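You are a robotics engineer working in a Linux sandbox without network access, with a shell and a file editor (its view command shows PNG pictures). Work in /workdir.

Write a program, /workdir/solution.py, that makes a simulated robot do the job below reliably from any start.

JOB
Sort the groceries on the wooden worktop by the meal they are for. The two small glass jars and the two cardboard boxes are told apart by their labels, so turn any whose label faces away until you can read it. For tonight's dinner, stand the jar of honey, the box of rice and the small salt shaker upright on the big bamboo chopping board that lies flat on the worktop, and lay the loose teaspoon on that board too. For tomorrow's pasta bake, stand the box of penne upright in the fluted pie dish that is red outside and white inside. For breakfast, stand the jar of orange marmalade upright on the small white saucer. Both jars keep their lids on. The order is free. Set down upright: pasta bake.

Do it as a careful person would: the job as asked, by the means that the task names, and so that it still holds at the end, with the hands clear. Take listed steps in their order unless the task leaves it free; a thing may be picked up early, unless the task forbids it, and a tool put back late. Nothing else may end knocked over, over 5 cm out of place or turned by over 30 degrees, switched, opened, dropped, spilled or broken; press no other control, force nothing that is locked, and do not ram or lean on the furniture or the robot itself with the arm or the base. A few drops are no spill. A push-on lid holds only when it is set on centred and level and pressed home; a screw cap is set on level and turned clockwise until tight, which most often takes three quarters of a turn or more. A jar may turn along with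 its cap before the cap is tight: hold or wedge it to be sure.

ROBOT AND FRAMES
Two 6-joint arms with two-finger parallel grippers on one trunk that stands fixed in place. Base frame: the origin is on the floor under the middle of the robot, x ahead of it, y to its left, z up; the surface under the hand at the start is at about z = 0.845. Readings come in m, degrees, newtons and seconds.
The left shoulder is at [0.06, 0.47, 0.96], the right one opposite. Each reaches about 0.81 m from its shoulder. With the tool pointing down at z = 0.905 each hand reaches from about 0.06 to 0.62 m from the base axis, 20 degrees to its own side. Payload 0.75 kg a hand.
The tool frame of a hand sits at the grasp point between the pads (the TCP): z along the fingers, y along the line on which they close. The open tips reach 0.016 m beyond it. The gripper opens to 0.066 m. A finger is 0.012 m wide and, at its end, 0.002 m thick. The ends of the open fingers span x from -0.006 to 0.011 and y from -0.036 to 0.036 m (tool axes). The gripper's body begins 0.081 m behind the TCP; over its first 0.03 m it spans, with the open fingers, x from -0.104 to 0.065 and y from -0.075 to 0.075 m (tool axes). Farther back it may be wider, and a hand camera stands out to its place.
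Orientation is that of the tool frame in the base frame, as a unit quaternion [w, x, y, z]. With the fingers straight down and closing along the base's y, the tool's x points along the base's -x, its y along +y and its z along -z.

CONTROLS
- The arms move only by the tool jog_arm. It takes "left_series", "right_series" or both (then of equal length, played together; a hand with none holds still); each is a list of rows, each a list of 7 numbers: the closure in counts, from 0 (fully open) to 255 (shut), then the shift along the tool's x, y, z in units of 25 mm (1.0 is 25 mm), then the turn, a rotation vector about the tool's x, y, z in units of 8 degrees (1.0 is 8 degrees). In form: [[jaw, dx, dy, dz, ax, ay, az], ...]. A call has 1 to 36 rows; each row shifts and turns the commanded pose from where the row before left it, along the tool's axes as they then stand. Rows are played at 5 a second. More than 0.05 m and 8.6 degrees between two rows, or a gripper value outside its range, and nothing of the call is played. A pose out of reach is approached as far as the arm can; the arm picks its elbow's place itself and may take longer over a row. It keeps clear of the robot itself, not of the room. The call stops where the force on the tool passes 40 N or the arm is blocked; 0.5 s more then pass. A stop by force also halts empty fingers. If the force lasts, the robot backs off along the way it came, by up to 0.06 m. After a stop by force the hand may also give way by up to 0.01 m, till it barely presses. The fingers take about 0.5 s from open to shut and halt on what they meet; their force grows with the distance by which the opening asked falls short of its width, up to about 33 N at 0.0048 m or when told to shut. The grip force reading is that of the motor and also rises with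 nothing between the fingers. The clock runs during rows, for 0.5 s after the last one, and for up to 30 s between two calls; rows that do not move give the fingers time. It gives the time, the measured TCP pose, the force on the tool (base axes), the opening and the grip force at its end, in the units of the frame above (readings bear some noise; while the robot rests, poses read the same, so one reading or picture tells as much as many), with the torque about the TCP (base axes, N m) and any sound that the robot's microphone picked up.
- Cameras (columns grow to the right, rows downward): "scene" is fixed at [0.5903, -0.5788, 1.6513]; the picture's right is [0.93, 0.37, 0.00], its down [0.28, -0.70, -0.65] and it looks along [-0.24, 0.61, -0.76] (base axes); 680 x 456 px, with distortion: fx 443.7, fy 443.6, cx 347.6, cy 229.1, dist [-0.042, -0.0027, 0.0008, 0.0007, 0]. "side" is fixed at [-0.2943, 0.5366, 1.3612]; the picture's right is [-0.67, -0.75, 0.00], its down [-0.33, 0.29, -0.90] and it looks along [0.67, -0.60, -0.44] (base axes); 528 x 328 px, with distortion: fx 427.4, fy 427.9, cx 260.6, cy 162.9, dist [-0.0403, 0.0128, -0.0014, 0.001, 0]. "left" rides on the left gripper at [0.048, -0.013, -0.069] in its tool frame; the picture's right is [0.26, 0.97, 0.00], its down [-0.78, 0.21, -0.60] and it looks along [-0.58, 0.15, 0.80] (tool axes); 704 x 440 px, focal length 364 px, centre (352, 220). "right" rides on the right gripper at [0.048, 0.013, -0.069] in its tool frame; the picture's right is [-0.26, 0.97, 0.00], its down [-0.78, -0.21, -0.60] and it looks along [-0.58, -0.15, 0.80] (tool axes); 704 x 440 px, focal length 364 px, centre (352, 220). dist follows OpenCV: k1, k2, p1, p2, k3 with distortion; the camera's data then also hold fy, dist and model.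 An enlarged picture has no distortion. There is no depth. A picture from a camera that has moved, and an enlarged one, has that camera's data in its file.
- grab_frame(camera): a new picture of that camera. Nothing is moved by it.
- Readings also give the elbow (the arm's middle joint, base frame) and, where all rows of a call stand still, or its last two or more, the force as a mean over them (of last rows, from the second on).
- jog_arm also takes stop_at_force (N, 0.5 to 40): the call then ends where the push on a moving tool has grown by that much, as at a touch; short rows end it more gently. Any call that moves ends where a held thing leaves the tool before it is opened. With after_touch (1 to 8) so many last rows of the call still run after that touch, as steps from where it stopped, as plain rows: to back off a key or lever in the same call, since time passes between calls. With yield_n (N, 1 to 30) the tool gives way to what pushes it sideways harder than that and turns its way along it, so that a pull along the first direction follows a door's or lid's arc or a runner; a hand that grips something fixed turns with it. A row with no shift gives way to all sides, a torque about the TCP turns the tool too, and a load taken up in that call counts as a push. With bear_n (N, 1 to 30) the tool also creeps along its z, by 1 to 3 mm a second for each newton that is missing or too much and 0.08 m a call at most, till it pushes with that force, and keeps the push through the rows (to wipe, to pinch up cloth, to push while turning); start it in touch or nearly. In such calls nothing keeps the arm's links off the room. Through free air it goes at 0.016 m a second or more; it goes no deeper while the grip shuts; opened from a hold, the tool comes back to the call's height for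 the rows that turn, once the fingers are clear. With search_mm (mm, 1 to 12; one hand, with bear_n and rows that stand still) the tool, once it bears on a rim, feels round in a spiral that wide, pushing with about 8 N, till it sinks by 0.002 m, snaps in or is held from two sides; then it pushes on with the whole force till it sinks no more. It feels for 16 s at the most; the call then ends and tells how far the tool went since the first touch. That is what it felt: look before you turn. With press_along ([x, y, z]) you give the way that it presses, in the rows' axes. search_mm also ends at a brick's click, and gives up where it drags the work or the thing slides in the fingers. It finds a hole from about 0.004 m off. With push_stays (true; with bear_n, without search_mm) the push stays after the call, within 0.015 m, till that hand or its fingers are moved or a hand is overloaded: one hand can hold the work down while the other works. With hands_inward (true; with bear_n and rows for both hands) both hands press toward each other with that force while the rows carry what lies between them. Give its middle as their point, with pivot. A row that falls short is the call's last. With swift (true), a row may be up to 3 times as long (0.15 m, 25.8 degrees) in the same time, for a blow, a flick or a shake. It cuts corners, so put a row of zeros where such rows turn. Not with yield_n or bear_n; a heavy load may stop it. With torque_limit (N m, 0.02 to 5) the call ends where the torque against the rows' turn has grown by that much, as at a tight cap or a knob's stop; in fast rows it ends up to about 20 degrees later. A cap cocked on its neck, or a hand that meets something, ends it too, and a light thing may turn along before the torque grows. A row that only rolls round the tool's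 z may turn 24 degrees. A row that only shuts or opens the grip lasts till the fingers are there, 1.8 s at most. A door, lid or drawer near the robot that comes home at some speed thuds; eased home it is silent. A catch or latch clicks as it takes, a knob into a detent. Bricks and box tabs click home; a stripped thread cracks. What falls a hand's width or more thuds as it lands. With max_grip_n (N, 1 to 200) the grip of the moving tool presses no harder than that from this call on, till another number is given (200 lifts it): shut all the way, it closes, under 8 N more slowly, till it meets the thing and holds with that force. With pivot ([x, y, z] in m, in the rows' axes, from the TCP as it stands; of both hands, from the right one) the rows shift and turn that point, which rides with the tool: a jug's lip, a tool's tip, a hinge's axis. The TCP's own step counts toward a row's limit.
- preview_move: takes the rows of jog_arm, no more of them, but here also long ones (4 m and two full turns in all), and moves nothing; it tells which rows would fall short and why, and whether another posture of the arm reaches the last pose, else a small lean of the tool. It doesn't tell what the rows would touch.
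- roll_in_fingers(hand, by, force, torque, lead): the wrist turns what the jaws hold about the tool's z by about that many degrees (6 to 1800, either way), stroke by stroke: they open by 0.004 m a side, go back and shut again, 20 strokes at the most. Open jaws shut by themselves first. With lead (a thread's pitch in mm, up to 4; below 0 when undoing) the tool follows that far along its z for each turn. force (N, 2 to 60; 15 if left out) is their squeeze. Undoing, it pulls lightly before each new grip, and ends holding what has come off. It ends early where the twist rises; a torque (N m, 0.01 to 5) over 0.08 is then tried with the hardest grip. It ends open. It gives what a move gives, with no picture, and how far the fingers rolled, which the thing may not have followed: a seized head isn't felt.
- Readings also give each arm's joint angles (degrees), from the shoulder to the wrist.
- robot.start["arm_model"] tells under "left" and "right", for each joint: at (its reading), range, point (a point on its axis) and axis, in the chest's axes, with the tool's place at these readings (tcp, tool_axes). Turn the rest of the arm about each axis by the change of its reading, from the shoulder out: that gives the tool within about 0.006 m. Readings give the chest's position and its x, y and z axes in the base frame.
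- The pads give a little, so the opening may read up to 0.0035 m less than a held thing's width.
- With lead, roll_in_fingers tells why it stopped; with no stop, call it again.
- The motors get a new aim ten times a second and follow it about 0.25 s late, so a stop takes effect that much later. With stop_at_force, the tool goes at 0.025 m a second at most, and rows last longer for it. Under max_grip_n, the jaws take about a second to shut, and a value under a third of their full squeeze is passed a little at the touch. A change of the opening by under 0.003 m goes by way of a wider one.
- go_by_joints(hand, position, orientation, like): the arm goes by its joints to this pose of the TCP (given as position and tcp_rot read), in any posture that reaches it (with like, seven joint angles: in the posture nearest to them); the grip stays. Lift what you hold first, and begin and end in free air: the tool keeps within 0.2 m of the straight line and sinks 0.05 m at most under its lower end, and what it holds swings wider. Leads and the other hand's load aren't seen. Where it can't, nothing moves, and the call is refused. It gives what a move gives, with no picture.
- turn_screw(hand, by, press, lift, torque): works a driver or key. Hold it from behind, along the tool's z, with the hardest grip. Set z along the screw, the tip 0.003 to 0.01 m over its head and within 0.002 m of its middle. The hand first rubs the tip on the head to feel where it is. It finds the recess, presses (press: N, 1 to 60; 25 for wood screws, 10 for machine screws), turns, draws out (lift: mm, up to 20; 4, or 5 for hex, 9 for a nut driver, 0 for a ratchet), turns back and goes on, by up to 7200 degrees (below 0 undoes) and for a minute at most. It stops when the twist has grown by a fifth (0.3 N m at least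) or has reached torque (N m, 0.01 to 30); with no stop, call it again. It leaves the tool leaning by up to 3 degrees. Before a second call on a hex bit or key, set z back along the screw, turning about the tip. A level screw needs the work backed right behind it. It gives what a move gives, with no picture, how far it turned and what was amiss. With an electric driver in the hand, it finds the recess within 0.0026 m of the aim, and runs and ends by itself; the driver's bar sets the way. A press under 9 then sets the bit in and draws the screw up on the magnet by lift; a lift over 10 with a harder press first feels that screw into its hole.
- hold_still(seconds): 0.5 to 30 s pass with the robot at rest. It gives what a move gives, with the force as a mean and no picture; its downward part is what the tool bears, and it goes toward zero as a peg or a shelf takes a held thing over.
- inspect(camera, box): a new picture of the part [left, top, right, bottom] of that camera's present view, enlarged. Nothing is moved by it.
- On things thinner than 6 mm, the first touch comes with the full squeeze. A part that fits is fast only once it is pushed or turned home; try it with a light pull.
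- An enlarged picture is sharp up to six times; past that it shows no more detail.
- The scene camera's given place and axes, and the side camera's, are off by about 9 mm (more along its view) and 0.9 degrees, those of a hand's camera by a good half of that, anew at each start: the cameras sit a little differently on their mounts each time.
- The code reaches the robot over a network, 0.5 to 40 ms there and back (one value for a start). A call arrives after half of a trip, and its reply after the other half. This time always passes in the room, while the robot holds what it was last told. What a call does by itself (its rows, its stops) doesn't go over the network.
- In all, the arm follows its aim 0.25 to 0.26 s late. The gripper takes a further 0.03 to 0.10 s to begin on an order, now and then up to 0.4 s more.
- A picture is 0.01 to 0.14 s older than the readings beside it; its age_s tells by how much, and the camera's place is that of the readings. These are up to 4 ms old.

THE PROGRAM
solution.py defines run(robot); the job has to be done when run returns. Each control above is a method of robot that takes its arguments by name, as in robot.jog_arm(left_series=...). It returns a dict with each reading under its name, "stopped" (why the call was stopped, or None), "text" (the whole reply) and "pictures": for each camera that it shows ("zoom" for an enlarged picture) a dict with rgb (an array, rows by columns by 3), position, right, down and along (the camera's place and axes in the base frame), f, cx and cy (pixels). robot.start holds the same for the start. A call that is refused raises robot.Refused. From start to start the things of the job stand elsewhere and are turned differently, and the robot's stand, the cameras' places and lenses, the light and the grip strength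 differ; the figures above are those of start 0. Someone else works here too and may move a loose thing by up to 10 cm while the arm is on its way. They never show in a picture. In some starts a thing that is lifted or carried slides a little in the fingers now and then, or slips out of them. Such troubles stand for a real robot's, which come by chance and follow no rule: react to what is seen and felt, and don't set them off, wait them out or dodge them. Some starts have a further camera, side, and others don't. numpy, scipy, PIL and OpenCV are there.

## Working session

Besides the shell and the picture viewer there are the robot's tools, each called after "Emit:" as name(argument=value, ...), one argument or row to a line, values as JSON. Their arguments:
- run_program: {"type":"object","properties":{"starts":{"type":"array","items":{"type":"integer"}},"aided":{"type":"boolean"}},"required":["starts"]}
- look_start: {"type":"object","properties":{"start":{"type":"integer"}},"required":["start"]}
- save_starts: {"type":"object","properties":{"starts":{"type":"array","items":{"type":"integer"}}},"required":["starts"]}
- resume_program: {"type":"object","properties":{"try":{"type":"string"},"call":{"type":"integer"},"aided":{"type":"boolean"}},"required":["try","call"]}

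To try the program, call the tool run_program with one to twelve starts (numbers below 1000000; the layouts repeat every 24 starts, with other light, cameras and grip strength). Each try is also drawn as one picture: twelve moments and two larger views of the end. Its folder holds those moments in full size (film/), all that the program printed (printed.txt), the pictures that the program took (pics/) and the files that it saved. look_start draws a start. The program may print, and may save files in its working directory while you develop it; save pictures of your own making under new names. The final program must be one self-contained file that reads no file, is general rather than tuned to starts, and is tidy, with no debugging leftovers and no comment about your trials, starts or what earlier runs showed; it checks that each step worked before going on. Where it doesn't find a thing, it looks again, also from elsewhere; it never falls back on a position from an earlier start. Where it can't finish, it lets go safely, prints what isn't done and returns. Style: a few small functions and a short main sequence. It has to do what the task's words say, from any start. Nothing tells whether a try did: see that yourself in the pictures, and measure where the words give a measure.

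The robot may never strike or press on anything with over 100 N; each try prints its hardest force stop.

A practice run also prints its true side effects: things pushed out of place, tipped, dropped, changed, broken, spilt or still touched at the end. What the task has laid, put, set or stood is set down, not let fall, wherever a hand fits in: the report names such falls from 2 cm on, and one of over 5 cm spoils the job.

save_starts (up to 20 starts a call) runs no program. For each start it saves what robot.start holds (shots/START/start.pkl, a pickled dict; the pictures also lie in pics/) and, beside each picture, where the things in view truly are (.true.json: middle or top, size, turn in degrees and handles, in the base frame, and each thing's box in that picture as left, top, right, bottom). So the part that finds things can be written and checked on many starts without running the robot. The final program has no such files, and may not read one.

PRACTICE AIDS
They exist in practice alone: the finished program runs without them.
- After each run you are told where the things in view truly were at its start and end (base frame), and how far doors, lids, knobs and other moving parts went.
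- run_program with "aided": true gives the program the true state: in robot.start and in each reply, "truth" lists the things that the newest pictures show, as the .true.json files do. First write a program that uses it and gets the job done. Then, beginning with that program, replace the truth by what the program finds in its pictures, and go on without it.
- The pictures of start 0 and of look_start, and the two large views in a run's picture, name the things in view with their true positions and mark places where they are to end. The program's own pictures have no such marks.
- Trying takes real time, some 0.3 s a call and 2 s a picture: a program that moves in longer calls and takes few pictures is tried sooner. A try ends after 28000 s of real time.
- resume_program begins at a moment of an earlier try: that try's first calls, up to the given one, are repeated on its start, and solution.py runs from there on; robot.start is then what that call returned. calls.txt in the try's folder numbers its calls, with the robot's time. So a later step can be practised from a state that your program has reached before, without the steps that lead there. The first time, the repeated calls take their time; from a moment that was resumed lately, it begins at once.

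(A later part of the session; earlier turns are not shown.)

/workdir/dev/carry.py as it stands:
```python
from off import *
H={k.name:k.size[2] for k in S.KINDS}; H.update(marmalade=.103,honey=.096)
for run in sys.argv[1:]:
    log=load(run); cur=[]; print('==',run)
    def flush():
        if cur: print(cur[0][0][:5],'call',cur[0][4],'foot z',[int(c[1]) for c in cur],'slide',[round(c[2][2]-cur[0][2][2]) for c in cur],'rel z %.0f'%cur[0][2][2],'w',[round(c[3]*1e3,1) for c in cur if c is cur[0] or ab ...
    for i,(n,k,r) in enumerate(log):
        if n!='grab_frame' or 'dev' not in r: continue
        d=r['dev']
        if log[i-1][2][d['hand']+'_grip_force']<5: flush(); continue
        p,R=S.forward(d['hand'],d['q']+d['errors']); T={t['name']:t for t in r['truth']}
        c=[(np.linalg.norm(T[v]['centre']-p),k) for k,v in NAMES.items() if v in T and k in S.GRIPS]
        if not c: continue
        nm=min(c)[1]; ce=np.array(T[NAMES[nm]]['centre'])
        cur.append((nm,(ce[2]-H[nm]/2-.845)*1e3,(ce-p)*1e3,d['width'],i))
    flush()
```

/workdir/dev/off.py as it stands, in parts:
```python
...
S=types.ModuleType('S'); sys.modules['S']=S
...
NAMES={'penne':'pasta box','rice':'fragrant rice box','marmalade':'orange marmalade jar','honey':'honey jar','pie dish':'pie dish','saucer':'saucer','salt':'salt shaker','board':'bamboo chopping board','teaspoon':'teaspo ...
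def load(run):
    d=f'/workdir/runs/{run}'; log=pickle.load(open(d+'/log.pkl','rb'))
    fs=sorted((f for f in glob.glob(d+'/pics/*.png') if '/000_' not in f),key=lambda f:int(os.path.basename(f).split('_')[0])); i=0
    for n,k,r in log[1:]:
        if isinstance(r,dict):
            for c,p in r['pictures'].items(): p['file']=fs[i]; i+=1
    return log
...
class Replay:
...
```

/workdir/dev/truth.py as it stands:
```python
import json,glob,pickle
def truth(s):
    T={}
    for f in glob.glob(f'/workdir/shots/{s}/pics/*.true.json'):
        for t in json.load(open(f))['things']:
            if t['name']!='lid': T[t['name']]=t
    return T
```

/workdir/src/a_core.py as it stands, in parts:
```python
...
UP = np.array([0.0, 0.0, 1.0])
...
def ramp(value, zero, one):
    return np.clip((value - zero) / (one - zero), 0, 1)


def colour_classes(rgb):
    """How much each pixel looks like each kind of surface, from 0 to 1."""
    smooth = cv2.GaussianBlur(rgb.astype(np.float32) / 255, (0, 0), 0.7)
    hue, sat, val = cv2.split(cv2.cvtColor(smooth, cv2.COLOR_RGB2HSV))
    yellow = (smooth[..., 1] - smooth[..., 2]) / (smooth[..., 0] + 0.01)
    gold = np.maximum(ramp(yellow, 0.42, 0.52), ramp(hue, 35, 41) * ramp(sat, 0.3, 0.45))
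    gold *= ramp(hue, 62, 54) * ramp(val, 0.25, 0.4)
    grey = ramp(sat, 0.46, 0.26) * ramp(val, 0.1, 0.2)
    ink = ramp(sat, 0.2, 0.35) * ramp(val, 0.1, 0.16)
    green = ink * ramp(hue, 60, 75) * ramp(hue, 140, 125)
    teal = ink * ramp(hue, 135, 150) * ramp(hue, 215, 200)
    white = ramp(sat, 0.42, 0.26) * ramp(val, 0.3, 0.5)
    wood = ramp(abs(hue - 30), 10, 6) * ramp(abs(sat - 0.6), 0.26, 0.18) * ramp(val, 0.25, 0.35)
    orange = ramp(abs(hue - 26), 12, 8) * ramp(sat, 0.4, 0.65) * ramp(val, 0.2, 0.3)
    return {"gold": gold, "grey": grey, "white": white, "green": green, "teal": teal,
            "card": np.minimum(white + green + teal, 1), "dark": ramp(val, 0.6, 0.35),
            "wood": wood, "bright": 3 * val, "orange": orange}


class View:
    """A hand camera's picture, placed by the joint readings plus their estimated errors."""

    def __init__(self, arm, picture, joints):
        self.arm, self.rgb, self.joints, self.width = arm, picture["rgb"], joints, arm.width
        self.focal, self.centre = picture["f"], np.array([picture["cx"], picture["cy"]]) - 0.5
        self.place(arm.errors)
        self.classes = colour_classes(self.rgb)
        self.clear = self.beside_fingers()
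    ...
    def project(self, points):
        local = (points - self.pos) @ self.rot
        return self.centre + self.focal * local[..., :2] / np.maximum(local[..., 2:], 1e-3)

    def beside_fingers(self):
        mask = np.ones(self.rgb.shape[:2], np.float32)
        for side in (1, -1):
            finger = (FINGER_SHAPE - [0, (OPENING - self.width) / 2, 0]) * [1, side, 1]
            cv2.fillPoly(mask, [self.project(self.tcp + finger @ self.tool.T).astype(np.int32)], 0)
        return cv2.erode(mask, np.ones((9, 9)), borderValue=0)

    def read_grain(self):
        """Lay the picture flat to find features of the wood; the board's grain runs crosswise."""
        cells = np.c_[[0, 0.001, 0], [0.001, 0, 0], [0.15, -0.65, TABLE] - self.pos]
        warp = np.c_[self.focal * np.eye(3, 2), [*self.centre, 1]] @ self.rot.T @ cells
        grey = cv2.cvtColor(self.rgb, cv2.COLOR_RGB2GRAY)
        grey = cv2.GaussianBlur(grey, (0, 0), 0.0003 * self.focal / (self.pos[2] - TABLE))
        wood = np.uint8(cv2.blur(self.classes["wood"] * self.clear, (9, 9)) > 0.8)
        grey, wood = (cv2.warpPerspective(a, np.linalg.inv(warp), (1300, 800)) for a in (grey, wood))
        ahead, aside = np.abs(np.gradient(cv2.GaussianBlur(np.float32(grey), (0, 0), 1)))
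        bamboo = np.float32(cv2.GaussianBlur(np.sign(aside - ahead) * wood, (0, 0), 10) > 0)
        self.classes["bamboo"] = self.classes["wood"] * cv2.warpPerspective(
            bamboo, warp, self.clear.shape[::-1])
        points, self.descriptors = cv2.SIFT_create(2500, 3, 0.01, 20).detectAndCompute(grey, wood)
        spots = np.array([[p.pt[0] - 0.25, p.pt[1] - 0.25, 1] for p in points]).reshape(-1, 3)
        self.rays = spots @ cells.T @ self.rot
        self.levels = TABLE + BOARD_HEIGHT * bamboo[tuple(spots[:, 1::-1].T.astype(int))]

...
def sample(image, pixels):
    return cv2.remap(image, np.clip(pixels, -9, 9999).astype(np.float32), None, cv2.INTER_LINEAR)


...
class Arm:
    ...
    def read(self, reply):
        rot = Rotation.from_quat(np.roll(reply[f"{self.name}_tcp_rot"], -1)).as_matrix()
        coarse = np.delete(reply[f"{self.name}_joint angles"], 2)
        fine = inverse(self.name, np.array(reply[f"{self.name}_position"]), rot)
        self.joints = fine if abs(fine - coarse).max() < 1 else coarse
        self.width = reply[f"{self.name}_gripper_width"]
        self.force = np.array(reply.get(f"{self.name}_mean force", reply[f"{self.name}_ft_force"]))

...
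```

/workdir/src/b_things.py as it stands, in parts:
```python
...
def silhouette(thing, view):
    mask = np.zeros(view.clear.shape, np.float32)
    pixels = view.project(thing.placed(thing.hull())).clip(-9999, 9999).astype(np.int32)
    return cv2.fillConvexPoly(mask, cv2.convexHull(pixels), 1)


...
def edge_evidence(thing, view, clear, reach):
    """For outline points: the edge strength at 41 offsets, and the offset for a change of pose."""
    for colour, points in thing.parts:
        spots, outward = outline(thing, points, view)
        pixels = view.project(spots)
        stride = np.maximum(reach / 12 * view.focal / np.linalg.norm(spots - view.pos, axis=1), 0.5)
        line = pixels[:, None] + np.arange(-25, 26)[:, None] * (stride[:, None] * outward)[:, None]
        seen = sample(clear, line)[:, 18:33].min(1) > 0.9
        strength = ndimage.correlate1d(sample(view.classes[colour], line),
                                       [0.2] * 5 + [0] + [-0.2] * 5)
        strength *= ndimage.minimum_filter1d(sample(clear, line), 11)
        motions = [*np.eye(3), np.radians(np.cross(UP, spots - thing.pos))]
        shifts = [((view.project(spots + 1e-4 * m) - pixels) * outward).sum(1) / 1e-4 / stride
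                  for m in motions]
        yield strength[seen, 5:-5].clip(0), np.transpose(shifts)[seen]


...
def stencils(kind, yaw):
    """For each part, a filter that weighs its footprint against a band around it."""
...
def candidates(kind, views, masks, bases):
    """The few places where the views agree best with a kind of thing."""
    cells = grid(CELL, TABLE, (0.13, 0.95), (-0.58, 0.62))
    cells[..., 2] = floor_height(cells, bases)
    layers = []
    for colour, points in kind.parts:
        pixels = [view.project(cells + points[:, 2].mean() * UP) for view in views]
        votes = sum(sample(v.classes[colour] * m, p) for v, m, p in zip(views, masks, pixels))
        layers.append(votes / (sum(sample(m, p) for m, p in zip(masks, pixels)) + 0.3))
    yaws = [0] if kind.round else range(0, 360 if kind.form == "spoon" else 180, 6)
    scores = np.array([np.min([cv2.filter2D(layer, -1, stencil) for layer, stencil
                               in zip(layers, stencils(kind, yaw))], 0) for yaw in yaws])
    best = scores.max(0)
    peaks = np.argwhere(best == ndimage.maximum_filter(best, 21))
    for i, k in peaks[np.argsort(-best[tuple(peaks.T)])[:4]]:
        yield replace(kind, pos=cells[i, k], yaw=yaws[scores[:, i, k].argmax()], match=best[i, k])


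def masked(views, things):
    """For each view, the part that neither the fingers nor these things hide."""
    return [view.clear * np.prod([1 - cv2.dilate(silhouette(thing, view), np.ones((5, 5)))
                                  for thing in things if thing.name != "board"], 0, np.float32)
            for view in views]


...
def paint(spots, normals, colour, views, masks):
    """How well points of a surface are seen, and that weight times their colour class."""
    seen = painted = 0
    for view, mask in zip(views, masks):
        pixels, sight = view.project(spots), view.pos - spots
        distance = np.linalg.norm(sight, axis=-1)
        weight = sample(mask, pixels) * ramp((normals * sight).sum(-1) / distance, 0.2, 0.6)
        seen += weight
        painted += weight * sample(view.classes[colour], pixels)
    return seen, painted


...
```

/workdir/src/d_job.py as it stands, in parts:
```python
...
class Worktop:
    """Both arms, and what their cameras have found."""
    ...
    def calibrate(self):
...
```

```bash
cd /workdir; for s in 7 11; do echo == $s; ls runs/014_start$s; cat runs/014_start$s/printed.txt; tail -3 runs/014_start$s/calls.txt | cut -c1-300; tail -5 runs/014_start$s/trace.txt | cut -c1-250; done; free -m; cat /sys/fs/cgroup/memory.max /sys/fs/cgroup/memory.peak /sys/fs/cgroup/memory.events 2>/dev/null; dmesg 2>/dev/null | tail -5
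```

```text
== 7
calls.txt
film
film.png
pics
printed.txt
solution.py
trace.txt
56 68.7 s go_by_joints
57 69.7 s hold_still
58 69.7 s grab_frame
[1 p0]     follow 4  at [0.397 0.311 1.167] off [-2.7  1.3  4.7] dq [-0.  -1.   0.3  0.1 -0.3  0.1] F [-13.   8. -12.] w 66.0
[2 p0]     grip 0.0662 w 66.0 [0.3428 0.4515 1.3081]
[3 p0]     follow 5  at [ 0.273 -0.069  1.172] off [-0.1 -3.3  4.7] dq [-0.2 -0.9  0.5  0.1 -0.2 -0.1] F [ 1.  0. -8.] w 66.0
[4 p0]     grip 0.0662 w 66.0 [ 0.3425 -0.4512  1.3098]
== 11
calls.txt
film
film.png
pics
printed.txt
solution.py
trace.txt
68 97.9 s jog_arm
69 98.9 s hold_still
70 99.0 s grab_frame
[63 p19]     follow 2  at [ 0.418 -0.267  1.061] off [-0.1 -0.1 -0.4] dq [-0.1  0.1 -0.   0.1  0.2 -0. ] F [-2. -1. -0.] w 66.0
[65 p20]   fit penne 0.34 e(-2,1) shift [-0.2  0.   0. ] -0.1 errs [ 1.68  0.65 -0.8  -3.39  1.02 -1.02]
[66 p20]     follow 9  at [ 0.418 -0.267  1.001] off [1.  0.5 0.1] dq [ 0.   0.2 -0.3  0.1  0.1 -0.3] F [6. 0. 2.] w 66.0
[67 p20]     grip 0 w 54.7 [ 0.4186 -0.2669  1.0007]
[68 p20]     follow 9  at [ 0.418 -0.267  1.069] off [ 3.  -0.9 -3.1] dq [-0.   0.6 -0.4 -0.5 -0.2 -0.2] F [  2.   2. -15.] w 54.7
               total        used        free      shared  buff/cache   available
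Mem:            3984         297        3746          13         130        3686
Swap:              0           0           0
```

```bash
cd /workdir/dev && python3 carry.py 014_start{6,8,9,10,12,13,14}
```

```text
== 014_start6
penne call 67 foot z [62, 72, 25] slide [0, 0, 0] rel z -56 w [54.9]
rice call 114 foot z [38, 32, 30, 31] slide [0, -7, -10, -11] rel z -50 w [46.9]
marma call 162 foot z [16, 19, 21, 21, 20] slide [0, 0, 0, 1, 1] rel z -55 w [59.5]
marma call 245 foot z [41, 40, 22] slide [0, 0, -1] rel z -55 w [58.8]
honey call 289 foot z [36, 38, 38] slide [0, 0, 0] rel z -47 w [57.6]
salt call 333 foot z [35, 36] slide [0, 0] rel z -21 w [35.1]
== 014_start8
penne call 67 foot z [0] slide [0] rel z -133 w [0.0]
penne call 85 foot z [64, 66, 37, 25] slide [0, 0, 0, 0] rel z -58 w [55.0]
rice call 161 foot z [40, 40, 42, 41] slide [0, 0, 0, 0] rel z -49 w [47.3]
marma call 207 foot z [20, 19, 20, 20, 20] slide [0, 0, 0, 1, 0] rel z -54 w [59.5]
marma call 282 foot z [43, 42, 26] slide [0, 0, 1] rel z -54 w [60.2]
honey call 328 foot z [38, 38, 39] slide [0, 0, 0] rel z -46 w [58.1]
salt call 372 foot z [37, 40, 44, 41] slide [0, 0, 1, 1] rel z -18 w [35.8]
teasp call 420 foot z [38, 39, 39] slide [0, 0, 0] rel z -9 w [5.2]
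== 014_start9
penne call 67 foot z [66, 68, 47, 20] slide [0, 0, 0, -1] rel z -61 w [54.7]
rice call 99 foot z [38, 37, 37, 37] slide [0, 0, 0, -1] rel z -51 w [46.8]
marma call 138 foot z [42, 42, 25] slide [0, 0, 0] rel z -55 w [59.5]
honey call 171 foot z [18, 20, 19, 19] slide [0, 0, -1, 0] rel z -50 w [58.0]
honey call 222 foot z [38, 38, 39] slide [0, 0, 0] rel z -47 w [58.5]
salt call 252 foot z [36, 38, 38] slide [0, 0, 1] rel z -18 w [35.2]
teasp call 284 foot z [38, 38, 40] slide [0, 0, 0] rel z -8 w [4.9]
== 014_start10
penne call 75 foot z [64, 70, 70, 24] slide [0, 2, 1, 1] rel z -56 w [55.3]
rice call 124 foot z [37, 40, 39, 41, 42] slide [0, 1, 0, 1, 1] rel z -50 w [47.2]
marma call 175 foot z [18, 21, 21, 21] slide [0, 0, 0, 0] rel z -54 w [59.0]
marma call 247 foot z [43, 44, 42, 25] slide [0, 1, 1, 0] rel z -54 w [60.1]
honey call 300 foot z [36, 18] slide [0, -28] rel z -48 w [58.6, 0.1]
honey call 338 foot z [35, 37] slide [0, 0] rel z -50 w [58.8]
salt call 381 foot z [39, 40, 40] slide [0, 0, 0] rel z -17 w [35.7]
teasp call 427 foot z [0] slide [0] rel z -48 w [0.0]
teasp call 461 foot z [38, 38, 39, 38, 41] slide [0, 0, 0, 0, 1] rel z -9 w [5.0]
== 014_start12
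penne call 67 foot z [64, 66, 66, 23] slide [0, 1, 1, 0] rel z -60 w [55.0]
rice call 101 foot z [42, 39, 38, 37] slide [0, 0, 0, -1] rel z -50 w [46.8]
marma call 136 foot z [19, 20, 21] slide [0, 0, 0] rel z -54 w [59.0]
marma call 192 foot z [42, 42, 27] slide [0, 0, 0] rel z -53 w [60.1]
honey call 238 foot z [37, 39, 40] slide [0, -1, -1] rel z -45 w [58.4]
salt call 268 foot z [34, 36] slide [0, 0] rel z -21 w [35.4]
teasp call 301 foot z [38, 38, 39] slide [0, 0, 0] rel z -9 w [5.0]
== 014_start13
penne call 70 foot z [66, 68, 36, 19] slide [0, -1, -1, -1] rel z -60 w [54.8]
rice call 102 foot z [41, 39, 40, 39] slide [0, -1, 0, 1] rel z -51 w [47.1]
marma call 137 foot z [42, 42, 32] slide [0, 0, 0] rel z -53 w [59.5]
honey call 168 foot z [37, 35, 39] slide [0, 0, 0] rel z -48 w [57.5]
salt call 197 foot z [38, 39, 38] slide [0, -1, 0] rel z -22 w [35.4]
teasp call 230 foot z [39, 38, 40] slide [0, 1, 0] rel z -8 w [5.1]
== 014_start14
penne call 67 foot z [64, 70, 42, 28] slide [0, 0, 1, 0] rel z -55 w [54.8]
rice call 107 foot z [39, 36, 36, 34] slide [0, 0, 0, 0] rel z -53 w [47.0]
marma call 142 foot z [42, 41, 42, 23] slide [0, 0, 0, -1] rel z -55 w [59.7]
honey call 177 foot z [17, 20, 21, 21] slide [0, 0, -1, 0] rel z -50 w [56.9]
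honey call 229 foot z [0] slide [0] rel z -90 w [0.0]
honey call 253 foot z [37, 36, 35] slide [0, -1, -1] rel z -49 w [57.6]
salt call 282 foot z [38, 37, 40] slide [0, 0, 1] rel z -20 w [35.5]
teasp call 315 foot z [37, 40, 40] slide [0, 1, 1] rel z -8 w [5.0]
```

```bash
cd /workdir/dev && cat montage.py; grep -n -A22 "PLAN rice" ../runs/014_start6/trace.txt | cut -c1-200 | head -30; cat > /tmp/a.py <<'E'
import sys; sys.path.insert(0,'/workdir/dev')
from off import *
log=load('014_start6')
ims=[]
for i,(n,k,r) in enumerate(log):
    if n=='grab_frame' and 'dev' in r and log[i-1][2][r['dev']['hand']+'_grip_force']>5:
        p=list(r['pictures'].values())[0]; im=cv2.imread(p['file']); cv2.putText(im,str(i),(10,30),0,1,(0,0,255),2); ims.append(cv2.resize(im,None,fx=.55,fy=.55,interpolation=cv2.INTER_AREA))
        if 110<i<130: print([t for t in r['truth'] if 'rice' in t['name']])
ims=ims[:20]
while len(ims)%4: ims.append(ims[0]*0)
cv2.imwrite('/workdir/view/carry6.jpg',np.vstack([np.hstack(ims[i:i+4]) for i in range(0,len(ims),4)]))
E
python3 /tmp/a.py
```

```text
import sys, cv2, numpy as np
def montage(ims, cols, out, scale=1.0, labels=None):
    ims=[cv2.imread(i) if isinstance(i,str) else i.copy() for i in ims]
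    h=max(i.shape[0] for i in ims); w=max(i.shape[1] for i in ims)
    rows=(len(ims)+cols-1)//cols
    M=np.zeros((rows*h,cols*w,3),np.uint8)
    for k,i in enumerate(ims):
        if i.ndim==2: i=cv2.cvtColor(i,cv2.COLOR_GRAY2BGR)
        if labels: cv2.putText(i,str(labels[k]),(5,22),0,0.7,(0,0,0),4); cv2.putText(i,str(labels[k]),(5,22),0,0.7,(0,255,255),2)
        M[(k//cols)*h:(k//cols)*h+i.shape[0],(k%cols)*w:(k%cols)*w+i.shape[1]]=i
    if scale!=1: M=cv2.resize(M,None,fx=scale,fy=scale,interpolation=cv2.INTER_AREA if scale<1 else cv2.INTER_CUBIC)
    cv2.imwrite(out,M)
if __name__=='__main__':
    out,cols,scale=sys.argv[1],int(sys.argv[2]),float(sys.argv[3])
    fs=sys.argv[4:]
    montage(fs,cols,out,scale,[f.replace('shots/','').replace('/pics/',' ').replace('.png','')[-28:] for f in fs])
44:[105 p28] PLAN rice 8.5 ('left', 58, 62) [  0.7057   0.192    0.863  -15.    ]
45-[105 p28] PLAN marmalade 1.6 ('right', 0, 0) [   0.3845   -0.2693    0.845  -159.7332]
46-[106 p28]     grip 0.0662 w 66.0 [0.4011 0.3077 1.1663]
47-[107 p28]     follow 6  at [0.402 0.305 1.041] off [ 0.1 -0.4 -1.5] dq [-0.1  0.3 -0.2  0.3  0.1 -0.3] F [ 6. -8.  2.] w 66.0
48-[109 p29]   fit rice 0.32 e(-4,3) shift [0.4 2.  0. ] -0.2 errs [-0.26  0.11  0.   -0.31  1.74  1.67]
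49-[110 p29]     follow 9  at [0.403 0.307 0.981] off [-1.5  0.8  0.1] dq [ 0.1 -0.2  0.4 -0.   0.   0.5] F [-2.  2. -2.] w 66.0
50-[111 p29]     grip 0 w 46.9 [0.4021 0.3076 0.981 ]
51-[112 p29]     follow 9  at [0.429 0.297 1.019] off [-0.5 -0.3 -0.9] dq [ 0.1  0.1  0.2 -0.2  0.   0.2] F [-11.  11.  -6.] w 46.9
52-[115 p30]     follow 9  at [0.535 0.255 1.019] off [ 0.7  0.5 -0.6] dq [-0.   0.1  0.1 -0.4 -0.   0.4] F [-15.  12.  -8.] w 46.9
53-[118 p31]     follow 9  at [0.642 0.215 1.019] off [ 0.1 -0.4  1.1] dq [-0.1 -0.2  0.2  0.3 -0.5  0. ] F [-20.  12.  -7.] w 46.9
54-[121 p32]     follow 6  at [0.697 0.194 1.019] off [ 1.3 -1.8  2. ] dq [ 0.1  0.1 -0.1 -0.5 -0.8  0.5] F [-25.  12.  -8.] w 46.9
55-[124 p33]     follow 5  at [0.697 0.194 1.007] off [1.  0.7 2.6] dq [-0.1 -0.1 -0.1  0.  -0.3 -0.2] F [ 7. -6.  5.] w 46.9
56-[125 p33]     follow 2  at [0.698 0.195 1.007] off [0.2 0.1 1.9] dq [-0.  -0.1 -0.2  0.4  0.2 -0.6] F [-3.  1.  2.] w 46.9
57-[126 p33]     follow 2  at [0.698 0.195 1.005] off [0.5 0.1 3.9] dq [-0.1 -0.2 -0.3  0.4  0.1 -0.7] F [11. -7.  7.] w 47.1
58-[127 p33]     follow 2  at [0.698 0.195 1.003] off [ 0.9 -0.1  5.9] dq [-0.1 -0.3 -0.3  0.3 -0.2 -0.6] F [10. -6.  8.] w 46.6
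59-[128 p33]     follow 2  at [0.699 0.195 1.009] off [-0.  -0.   0.1] dq [-0.1 -0.   0.1  0.4 -0.2 -0.4] F [-3.  2. -5.] w 47.0
60-[129 p33]     grip 0.0662 w 65.6 [0.699  0.195  1.0095]
61-[130 p33]     follow 9  at [0.699 0.195 1.069] off [-0.3 -0.2 -0.3] dq [ 0.1 -0.   0.  -0.2  0.1  0.3] F [ -5.   3. -10.] w 65.6
62-[131 p33]     follow 5  at [0.672 0.208 1.188] off [-0.6  0.5  2.4] dq [ 0.  -0.1 -0.2 -0.1  0.2  0. ] F [ 0.  1. -8.] w 65.6
63-[132 p33]     grip 0.0662 w 65.6 [0.3429 0.452  1.3102]
64-[136 p35] TRACK 2 rice 0.63 e(-4,0) | marma 0.54 e(-3,-0) | honey 0.46 e(-1,1) | pie d 0.77 e(-1,1) | sauce 0.79 e(-2,-1) | salt 0.63 e(-4,1) | board 0.45 e(-4,2) | teasp 0.72 e(-4,1) MISSING ['pen
65-[150 p39] TRACK 6 penne 0.34 e(-2,2) | rice 0.65 e(-3,2) | marma 0.53 e(-1,-0) | honey 0.47 e(-2,2) | pie d 0.77 e(-1,1) | sauce 0.79 e(-2,-1) | salt 0.62 e(-3,0) | board 0.43 e(-4,2) | teasp 0.72 
66-[150 p39] FIND 6 penne 0.34 e(-2,2) | rice 0.65 e(-3,2) | marma 0.53 e(-1,-0) | honey 0.47 e(-2,2) | pie d 0.77 e(-1,1) | sauce 0.79 e(-2,-1) | salt 0.62 e(-3,0) | board 0.43 e(-4,2) | teasp 0.72 e
[{'name': 'fragrant rice box', 'centre': [0.439, 0.3, 0.968], 'size': [0.115, 0.048, 0.17], 'yaw': 55.0, 'tilt': 0, 'foot_top_z': [0.882, 1.053]}]
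[{'name': 'fragrant rice box', 'centre': [0.548, 0.256, 0.962], 'size': [0.115, 0.048, 0.17], 'yaw': 27.0, 'tilt': 0, 'foot_top_z': [0.876, 1.047]}]
[{'name': 'fragrant rice box', 'centre': [0.655, 0.208, 0.96], 'size': [0.115, 0.048, 0.17], 'yaw': -1.0, 'tilt': 1, 'foot_top_z': [0.874, 1.046]}]
[{'name': 'fragrant rice box', 'centre': [0.71, 0.185, 0.961], 'size': [0.115, 0.048, 0.17], 'yaw': -16.0, 'tilt': 1, 'foot_top_z': [0.875, 1.047]}]
```

View /workdir/view/carry6.jpg

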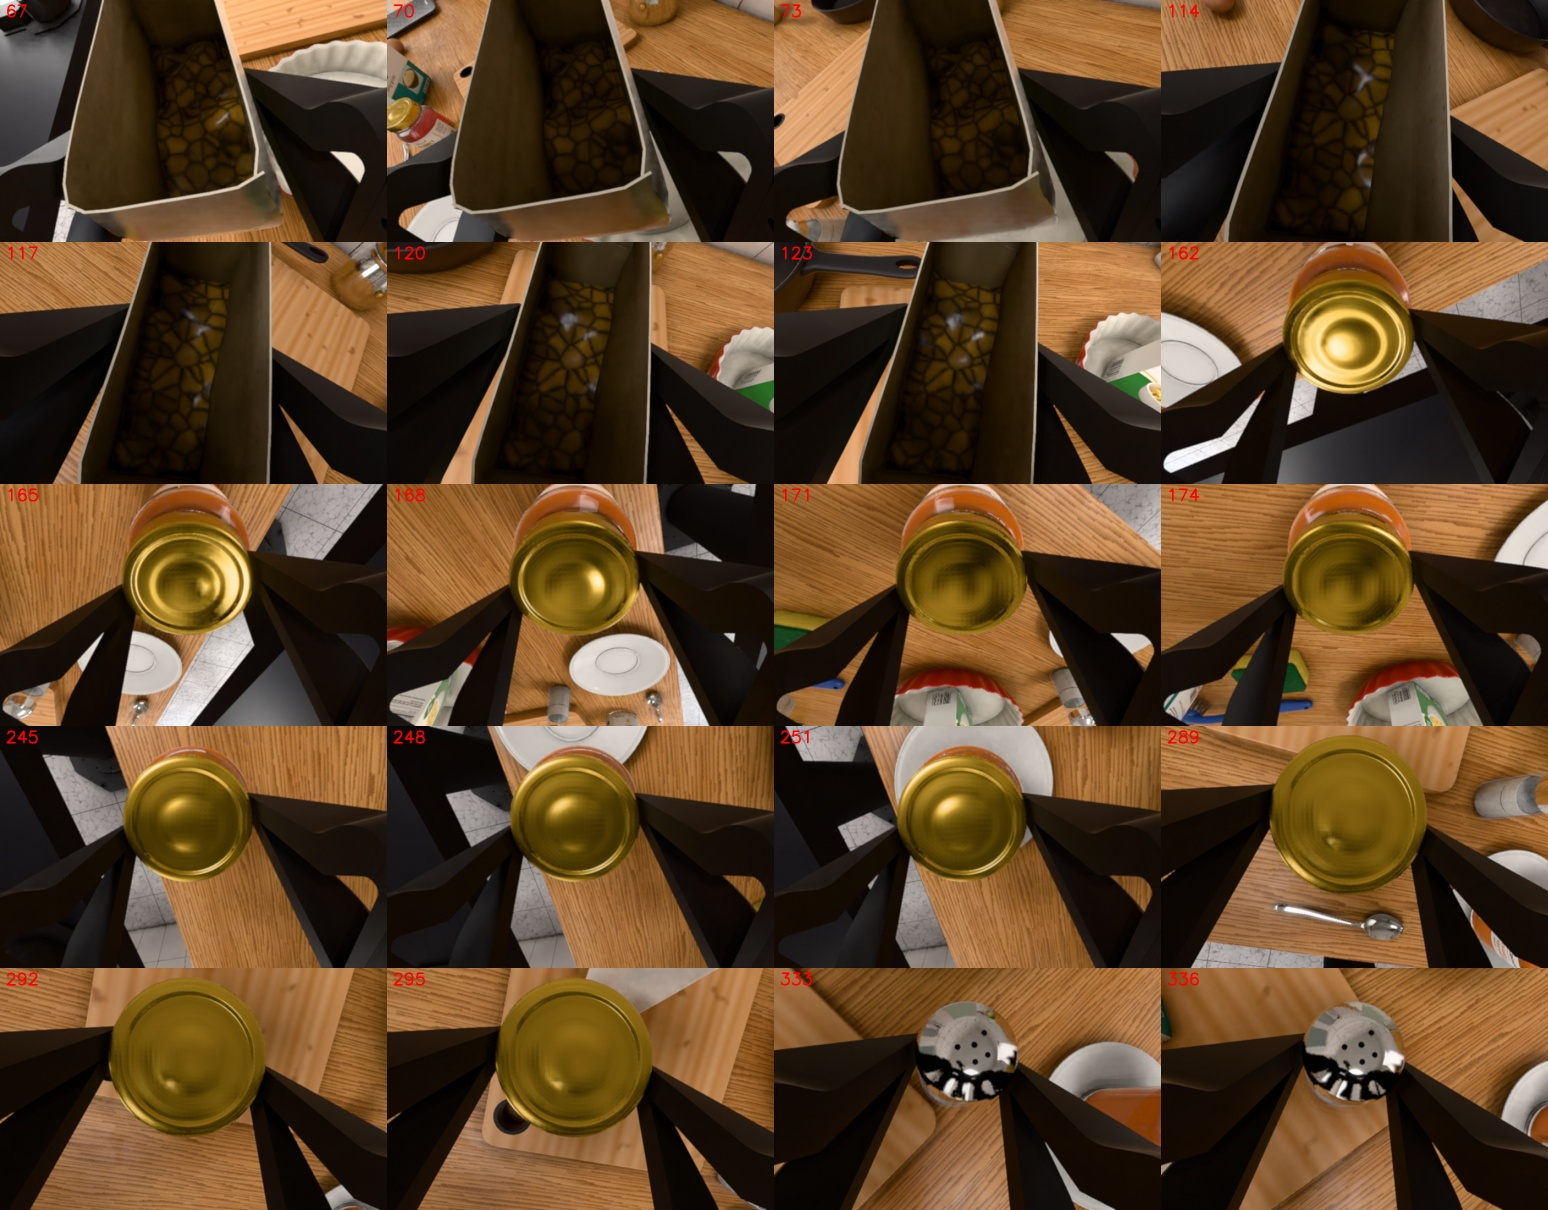

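```bash
cd /workdir && git status 2>/dev/null | head -3; mkdir -p bak && cp -r src bak/src_014 && cat > dev/cal.py <<'E'
"""replay the calibration of runs with the present sources; print errors against the truth"""
from off import *
import resource
for run in sys.argv[1:]:
    rb=Replay(run); top=S.Worktop(rb); t=time.process_time()
    rb.i=next(i for i,(n,k,r) in enumerate(rb.log) if n=='grab_frame')-3
    top.calibrate(); T=truth(int(run.split('start')[1])%24)
    print(run,' | '.join('%s %.2f (%.0f,%.0f)'%(n[:4],q.match,*(q.pos[:2]-T[NAMES[n]]['centre'][:2])*1e3) for n,q in top.things.items()),len(top.things),top.unread,'%.0fs'%(time.process_time()-t),resource.getrusage(resource.RUSAGE_SELF).ru_maxrss//1024,'MB'); del top,rb
E
cd dev && python3 cal.py 014_start{6,8,13,14}
cd /workdir && python3 - <<'E'
import re
p='src/a_core.py'; s=open(p).read()
s=s.replace('''    """How much each pixel looks like each kind of surface, from 0 to 1."""''','''    """How much each pixel looks like each kind of surface, from 0 to 255."""''')
s=s.replace('''    return {"gold": gold, "grey": grey, "white": white, "green": green, "teal": teal,
            "card": np.minimum(white + green + teal, 1), "dark": ramp(val, 0.6, 0.35),
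            "wood": wood, "bright": 3 * val, "orange": orange}
''','''    classes = {"gold": gold, "grey": grey, "white": white, "green": green, "teal": teal,
               "card": np.minimum(white + green + teal, 1), "dark": ramp(val, 0.6, 0.35),
               "wood": wood, "bright": val, "orange": orange}
    return {name: np.uint8(255 * share) for name, share in classes.items()}
''')
s=s.replace('''    def beside_fingers(self):
        mask = np.ones(self.rgb.shape[:2], np.float32)''','''    def shade(self, colour, pixels):
        return sample(self.classes[colour], pixels) * (3 if colour == "bright" else 1) / 255

    def beside_fingers(self):
        mask = np.ones(self.rgb.shape[:2], np.uint8)''')
s=s.replace('''* self.clear, (9, 9)) > 0.8)''','''* self.clear, (9, 9)) > 204)''')
s=s.replace('''bamboo = np.float32(cv2.GaussianBlur''','''bamboo = np.uint8(cv2.GaussianBlur''')
s=s.replace('''        points, self.descriptors = cv2.SIFT_create(2500, 3, 0.01, 20).detectAndCompute(grey, wood)
        spots = np.array([[p.pt[0] - 0.25, p.pt[1] - 0.25, 1] for p in points]).reshape(-1, 3)
''','''        spots, self.descriptors = features(grey, wood)
''')
s=s.replace('''class View:''','''def features(grey, mask, strip=200, overlap=20):
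    """Places and descriptors of the strongest features, sought strip by strip to save memory."""
    found = [np.zeros((0, 132), np.float32)]
    for first in range(0, grey.shape[1] - 2 * overlap, strip):
        part = np.s_[:, first:first + strip + 2 * overlap]
        points, codes = cv2.SIFT_create(0, 3, 0.01, 20).detectAndCompute(grey[part], mask[part])
        found += [np.r_[p.response, first + p.pt[0] - 0.25, p.pt[1] - 0.25, 1, codes[i]]
                  for i, p in enumerate(points) if 0 <= p.pt[0] - overlap < strip]
    found = np.vstack(found, dtype=np.float32)
    return np.hsplit(found[np.argsort(-found[:, 0])[:2500], 1:], [3])


class View:''')
s=s.replace('''    return cv2.remap(image, np.clip(pixels, -9, 9999).astype(np.float32), None, cv2.INTER_LINEAR)''','''    return cv2.remap(np.float32(image), np.float32(pixels).clip(-9, 9999), None, cv2.INTER_LINEAR)''')
open(p,'w').write(s)
p='src/b_things.py'; s=open(p).read()
s=s.replace('mask = np.zeros(view.clear.shape, np.float32)','mask = np.zeros_like(view.clear)')
s=s.replace('''ndimage.correlate1d(sample(view.classes[colour], line),
                                       [0.2] * 5 + [0] + [-0.2] * 5)''','''ndimage.correlate1d(view.shade(colour, line), [0.2] * 5 + [0] + [-0.2] * 5)''')
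s=s.replace('''        seen = sample(clear, line)[:, 18:33].min(1) > 0.9
''','''        in_sight = sample(clear, line)
        seen = in_sight[:, 18:33].min(1) > 0.9
''').replace('minimum_filter1d(sample(clear, line), 11)','minimum_filter1d(in_sight, 11)')
s=s.replace('''        pixels = [view.project(cells + points[:, 2].mean() * UP) for view in views]
        votes = sum(sample(v.classes[colour] * m, p) for v, m, p in zip(views, masks, pixels))
        layers.append(votes / (sum(sample(m, p) for m, p in zip(masks, pixels)) + 0.3))
''','''        votes, voters = 0, 0.3
        for view, mask in zip(views, masks):
            pixels = view.project(cells + points[:, 2].mean() * UP)
            in_sight = sample(mask, pixels)
            votes, voters = votes + in_sight * view.shade(colour, pixels), voters + in_sight
        layers.append(votes / voters)
''')
s=s.replace('''if thing.name != "board"], 0, np.float32)''','''if thing.name != "board"], 0, np.uint8)''')
s=s.replace('weight * sample(view.classes[colour], pixels)','weight * view.shade(colour, pixels)')
open(p,'w').write(s)
E
cd dev && python3 -c "import numpy,cv2,scipy;print(numpy.__version__,cv2.__version__,scipy.__version__)"; python3 cal.py 014_start{6,8,13,14}; python3 /tmp/m.py
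```

```text
014_start6 penn 0.00 (-2,0) | rice 0.00 (-4,1) | marm 0.00 (-1,-0) | hone 0.00 (-4,3) | pie  0.00 (0,1) | sauc 0.00 (-2,-0) | salt 0.00 (-3,0) | boar 0.00 (-4,2) | teas 0.00 (-4,1) 9 {'marmalade'} 21s 649 MB
014_start8 penn 0.00 (-4,-1) | rice 0.00 (2,-2) | marm 0.00 (-5,1) | hone 0.00 (-0,-0) | pie  0.00 (-3,-3) | sauc 0.00 (-3,0) | salt 0.00 (-2,-1) | boar 0.00 (-1,-4) | teas 0.00 (1,0) 9 {'marmalade'} 20s 689 MB
014_start13 penn 0.00 (2,-4) | rice 0.00 (4,-3) | marm 0.00 (0,-3) | hone 0.00 (3,-3) | pie  0.00 (3,-6) | sauc 0.00 (2,-3) | salt 0.00 (3,-4) | boar 0.00 (3,-5) | teas 0.00 (4,-3) 9 set() 21s 689 MB
014_start14 penn 0.00 (2,10) | rice 0.00 (-6,9) | marm 0.00 (2,7) | hone 0.00 (-4,9) | pie  0.00 (2,12) | sauc 0.00 (-1,8) | salt 0.00 (-2,9) | boar 0.00 (-4,12) | teas 0.00 (-3,9) 9 {'honey'} 22s 689 MB
2.3.5 4.12.0 1.16.1
014_start6 penn 0.00 (-2,0) | rice 0.00 (-4,1) | marm 0.00 (-1,0) | hone 0.00 (-4,3) | pie  0.00 (0,1) | sauc 0.00 (-2,-0) | salt 0.00 (-3,1) | boar 0.00 (-4,2) | teas 0.00 (-4,1) 9 {'marmalade'} 34s 382 MB
014_start8 penn 0.00 (-4,-2) | rice 0.00 (2,-1) | marm 0.00 (-5,1) | hone 0.00 (-0,-0) | pie  0.00 (-2,-4) | sauc 0.00 (-2,0) | salt 0.00 (-2,-1) | boar 0.00 (-1,-4) | teas 0.00 (1,0) 9 {'marmalade'} 40s 385 MB
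014_start13 penn 0.00 (1,-4) | rice 0.00 (4,-3) | marm 0.00 (0,-3) | hone 0.00 (3,-3) | pie  0.00 (3,-6) | sauc 0.00 (2,-3) | salt 0.00 (2,-4) | boar 0.00 (3,-5) | teas 0.00 (4,-3) 9 set() 37s 389 MB
014_start14 penn 0.00 (2,11) | rice 0.00 (-6,9) | marm 0.00 (2,8) | hone 0.00 (-4,9) | pie  0.00 (1,12) | sauc 0.00 (-1,8) | salt 0.00 (-2,9) | boar 0.00 (-4,12) | teas 0.00 (-3,9) 9 {'honey'} 39s 389 MB
import 90 MB peak 90 now 0.6 s
log 102 MB peak 102 now 0.6 s
before eye_from_fingers 112 MB peak 112 now 0.7 s
eye_from_fingers 133 MB peak 118 now 0.8 s
before eye_from_fingers 241 MB peak 211 now 6.2 s
eye_from_fingers 241 MB peak 220 now 6.3 s
before register 299 MB peak 264 now 11.8 s
register 299 MB peak 266 now 29.1 s
before find 299 MB peak 266 now 29.1 s
find 378 MB peak 288 now 39.8 s
```

```bash
cd /workdir && sed -i 's/\[:2500\], 1:\]/[:1200], 1:]/' src/a_core.py && python3 - <<'E'
p='/workdir/src/b_things.py'; s=open(p).read()
s=s.replace('''    scores = np.array([np.min([cv2.filter2D(layer, -1, stencil) for layer, stencil
                               in zip(layers, stencils(kind, yaw))], 0) for yaw in yaws])
    best = scores.max(0)
''','''    best, best_yaw = np.zeros((2, *cells.shape[:2]))
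    for yaw in yaws:
        score = np.min([cv2.filter2D(layer, -1, stencil)
                        for layer, stencil in zip(layers, stencils(kind, yaw))], 0)
        best, best_yaw = np.maximum(score, best), np.where(score > best, yaw, best_yaw)
''').replace('''np.argwhere(best == ndimage.maximum_filter(best, 21))''','''np.argwhere((best > 0) & (best == ndimage.maximum_filter(best, 21)))''').replace('yaw=yaws[scores[:, i, k].argmax()]','yaw=best_yaw[i, k]')
open(p,'w').write(s)
E
cd dev; python3 cal.py 014_start{6,8,9,10,12,13,14} 011_start{0,1,2,3,4,5}
```

```text
014_start6 penn 0.00 (-2,0) | rice 0.00 (-4,1) | marm 0.00 (-1,-0) | hone 0.00 (-4,3) | pie  0.00 (0,1) | sauc 0.00 (-2,-0) | salt 0.00 (-3,1) | boar 0.00 (-4,2) | teas 0.00 (-4,1) 9 {'marmalade'} 25s 338 MB
014_start8 penn 0.00 (-4,-2) | rice 0.00 (2,-2) | marm 0.00 (-5,1) | hone 0.00 (-0,-0) | pie  0.00 (-3,-3) | sauc 0.00 (-3,0) | salt 0.00 (-2,-1) | boar 0.00 (-1,-4) | teas 0.00 (1,0) 9 {'marmalade'} 26s 338 MB
014_start9 penn 0.00 (0,-1) | rice 0.00 (0,1) | marm 0.00 (-0,-0) | hone 0.00 (0,1) | pie  0.00 (2,-1) | sauc 0.00 (-0,0) | salt 0.00 (-0,-0) | boar 0.00 (0,0) | teas 0.00 (0,2) 9 {'honey'} 24s 349 MB
014_start10 penn 0.00 (-3,-1) | rice 0.00 (1,-0) | marm 0.00 (-3,1) | hone 0.00 (-2,-1) | pie  0.00 (-1,-2) | sauc 0.00 (-1,-0) | salt 0.00 (-2,-1) | boar 0.00 (-1,-2) | teas 0.00 (-1,0) 9 {'marmalade', 'rice'} 26s 349 MB
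014_start12 penn 0.00 (-4,3) | rice 0.00 (-9,3) | marm 0.00 (-5,2) | hone 0.00 (-7,4) | pie  0.00 (-3,4) | sauc 0.00 (-5,2) | salt 0.00 (-6,3) | boar 0.00 (-7,4) | teas 0.00 (-7,1) 9 {'marmalade'} 24s 349 MB
014_start13 penn 0.00 (1,-4) | rice 0.00 (4,-2) | marm 0.00 (0,-3) | hone 0.00 (3,-3) | pie  0.00 (3,-6) | sauc 0.00 (2,-3) | salt 0.00 (2,-4) | boar 0.00 (3,-5) | teas 0.00 (4,-3) 9 set() 27s 349 MB
014_start14 penn 0.00 (2,10) | rice 0.00 (-5,9) | marm 0.00 (2,7) | hone 0.00 (-4,9) | pie  0.00 (2,12) | sauc 0.00 (-1,8) | salt 0.00 (-2,9) | boar 0.00 (-4,12) | teas 0.00 (-3,9) 9 {'honey'} 27s 349 MB
011_start0 penn 0.00 (1,0) | rice 0.00 (-0,-0) | marm 0.00 (0,0) | hone 0.00 (-0,-1) | pie  0.00 (2,-1) | sauc 0.00 (1,-1) | salt 0.00 (-0,-1) | boar 0.00 (-0,-1) | teas 0.00 (-0,-0) 9 {'marmalade'} 27s 349 MB
011_start1 penn 0.00 (5,4) | rice 0.00 (1,4) | marm 0.00 (5,4) | hone 0.00 (2,2) | pie  0.00 (6,5) | sauc 0.00 (4,4) | salt 0.00 (3,4) | boar 0.00 (2,5) | teas 0.00 (2,3) 9 {'honey'} 25s 349 MB
011_start2 penn 0.00 (-5,-2) | rice 0.00 (-3,-1) | marm 0.00 (-8,-1) | hone 0.00 (-6,-2) | pie  0.00 (-4,-5) | sauc 0.00 (-5,-1) | salt 0.00 (-5,-3) | boar 0.00 (-4,-4) | teas 0.00 (-3,-0) 9 {'honey'} 26s 349 MB
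011_start3 penn 0.00 (-3,-3) | rice 0.00 (1,-1) | marm 0.00 (-5,-1) | hone 0.00 (-1,-3) | pie  0.00 (-2,-6) | sauc 0.00 (-3,-1) | salt 0.00 (-1,-3) | boar 0.00 (-1,-5) | teas 0.00 (-1,-2) 9 {'marmalade'} 25s 349 MB
011_start4 penn 0.00 (8,-1) | rice 0.00 (2,-2) | marm 0.00 (9,-2) | hone 0.00 (3,-3) | pie  0.00 (9,1) | sauc 0.00 (6,-3) | salt 0.00 (6,-1) | boar 0.00 (3,0) | teas 0.00 (5,-4) 9 {'marmalade', 'honey'} 25s 349 MB
011_start5 penn 0.00 (2,-1) | rice 0.00 (4,-2) | marm 0.00 (1,0) | hone 0.00 (4,-4) | pie  0.00 (2,-2) | sauc 0.00 (2,-1) | salt 0.00 (2,-2) | boar 0.00 (1,-3) | teas 0.00 (3,-0) 9 {'honey'} 26s 349 MB
```

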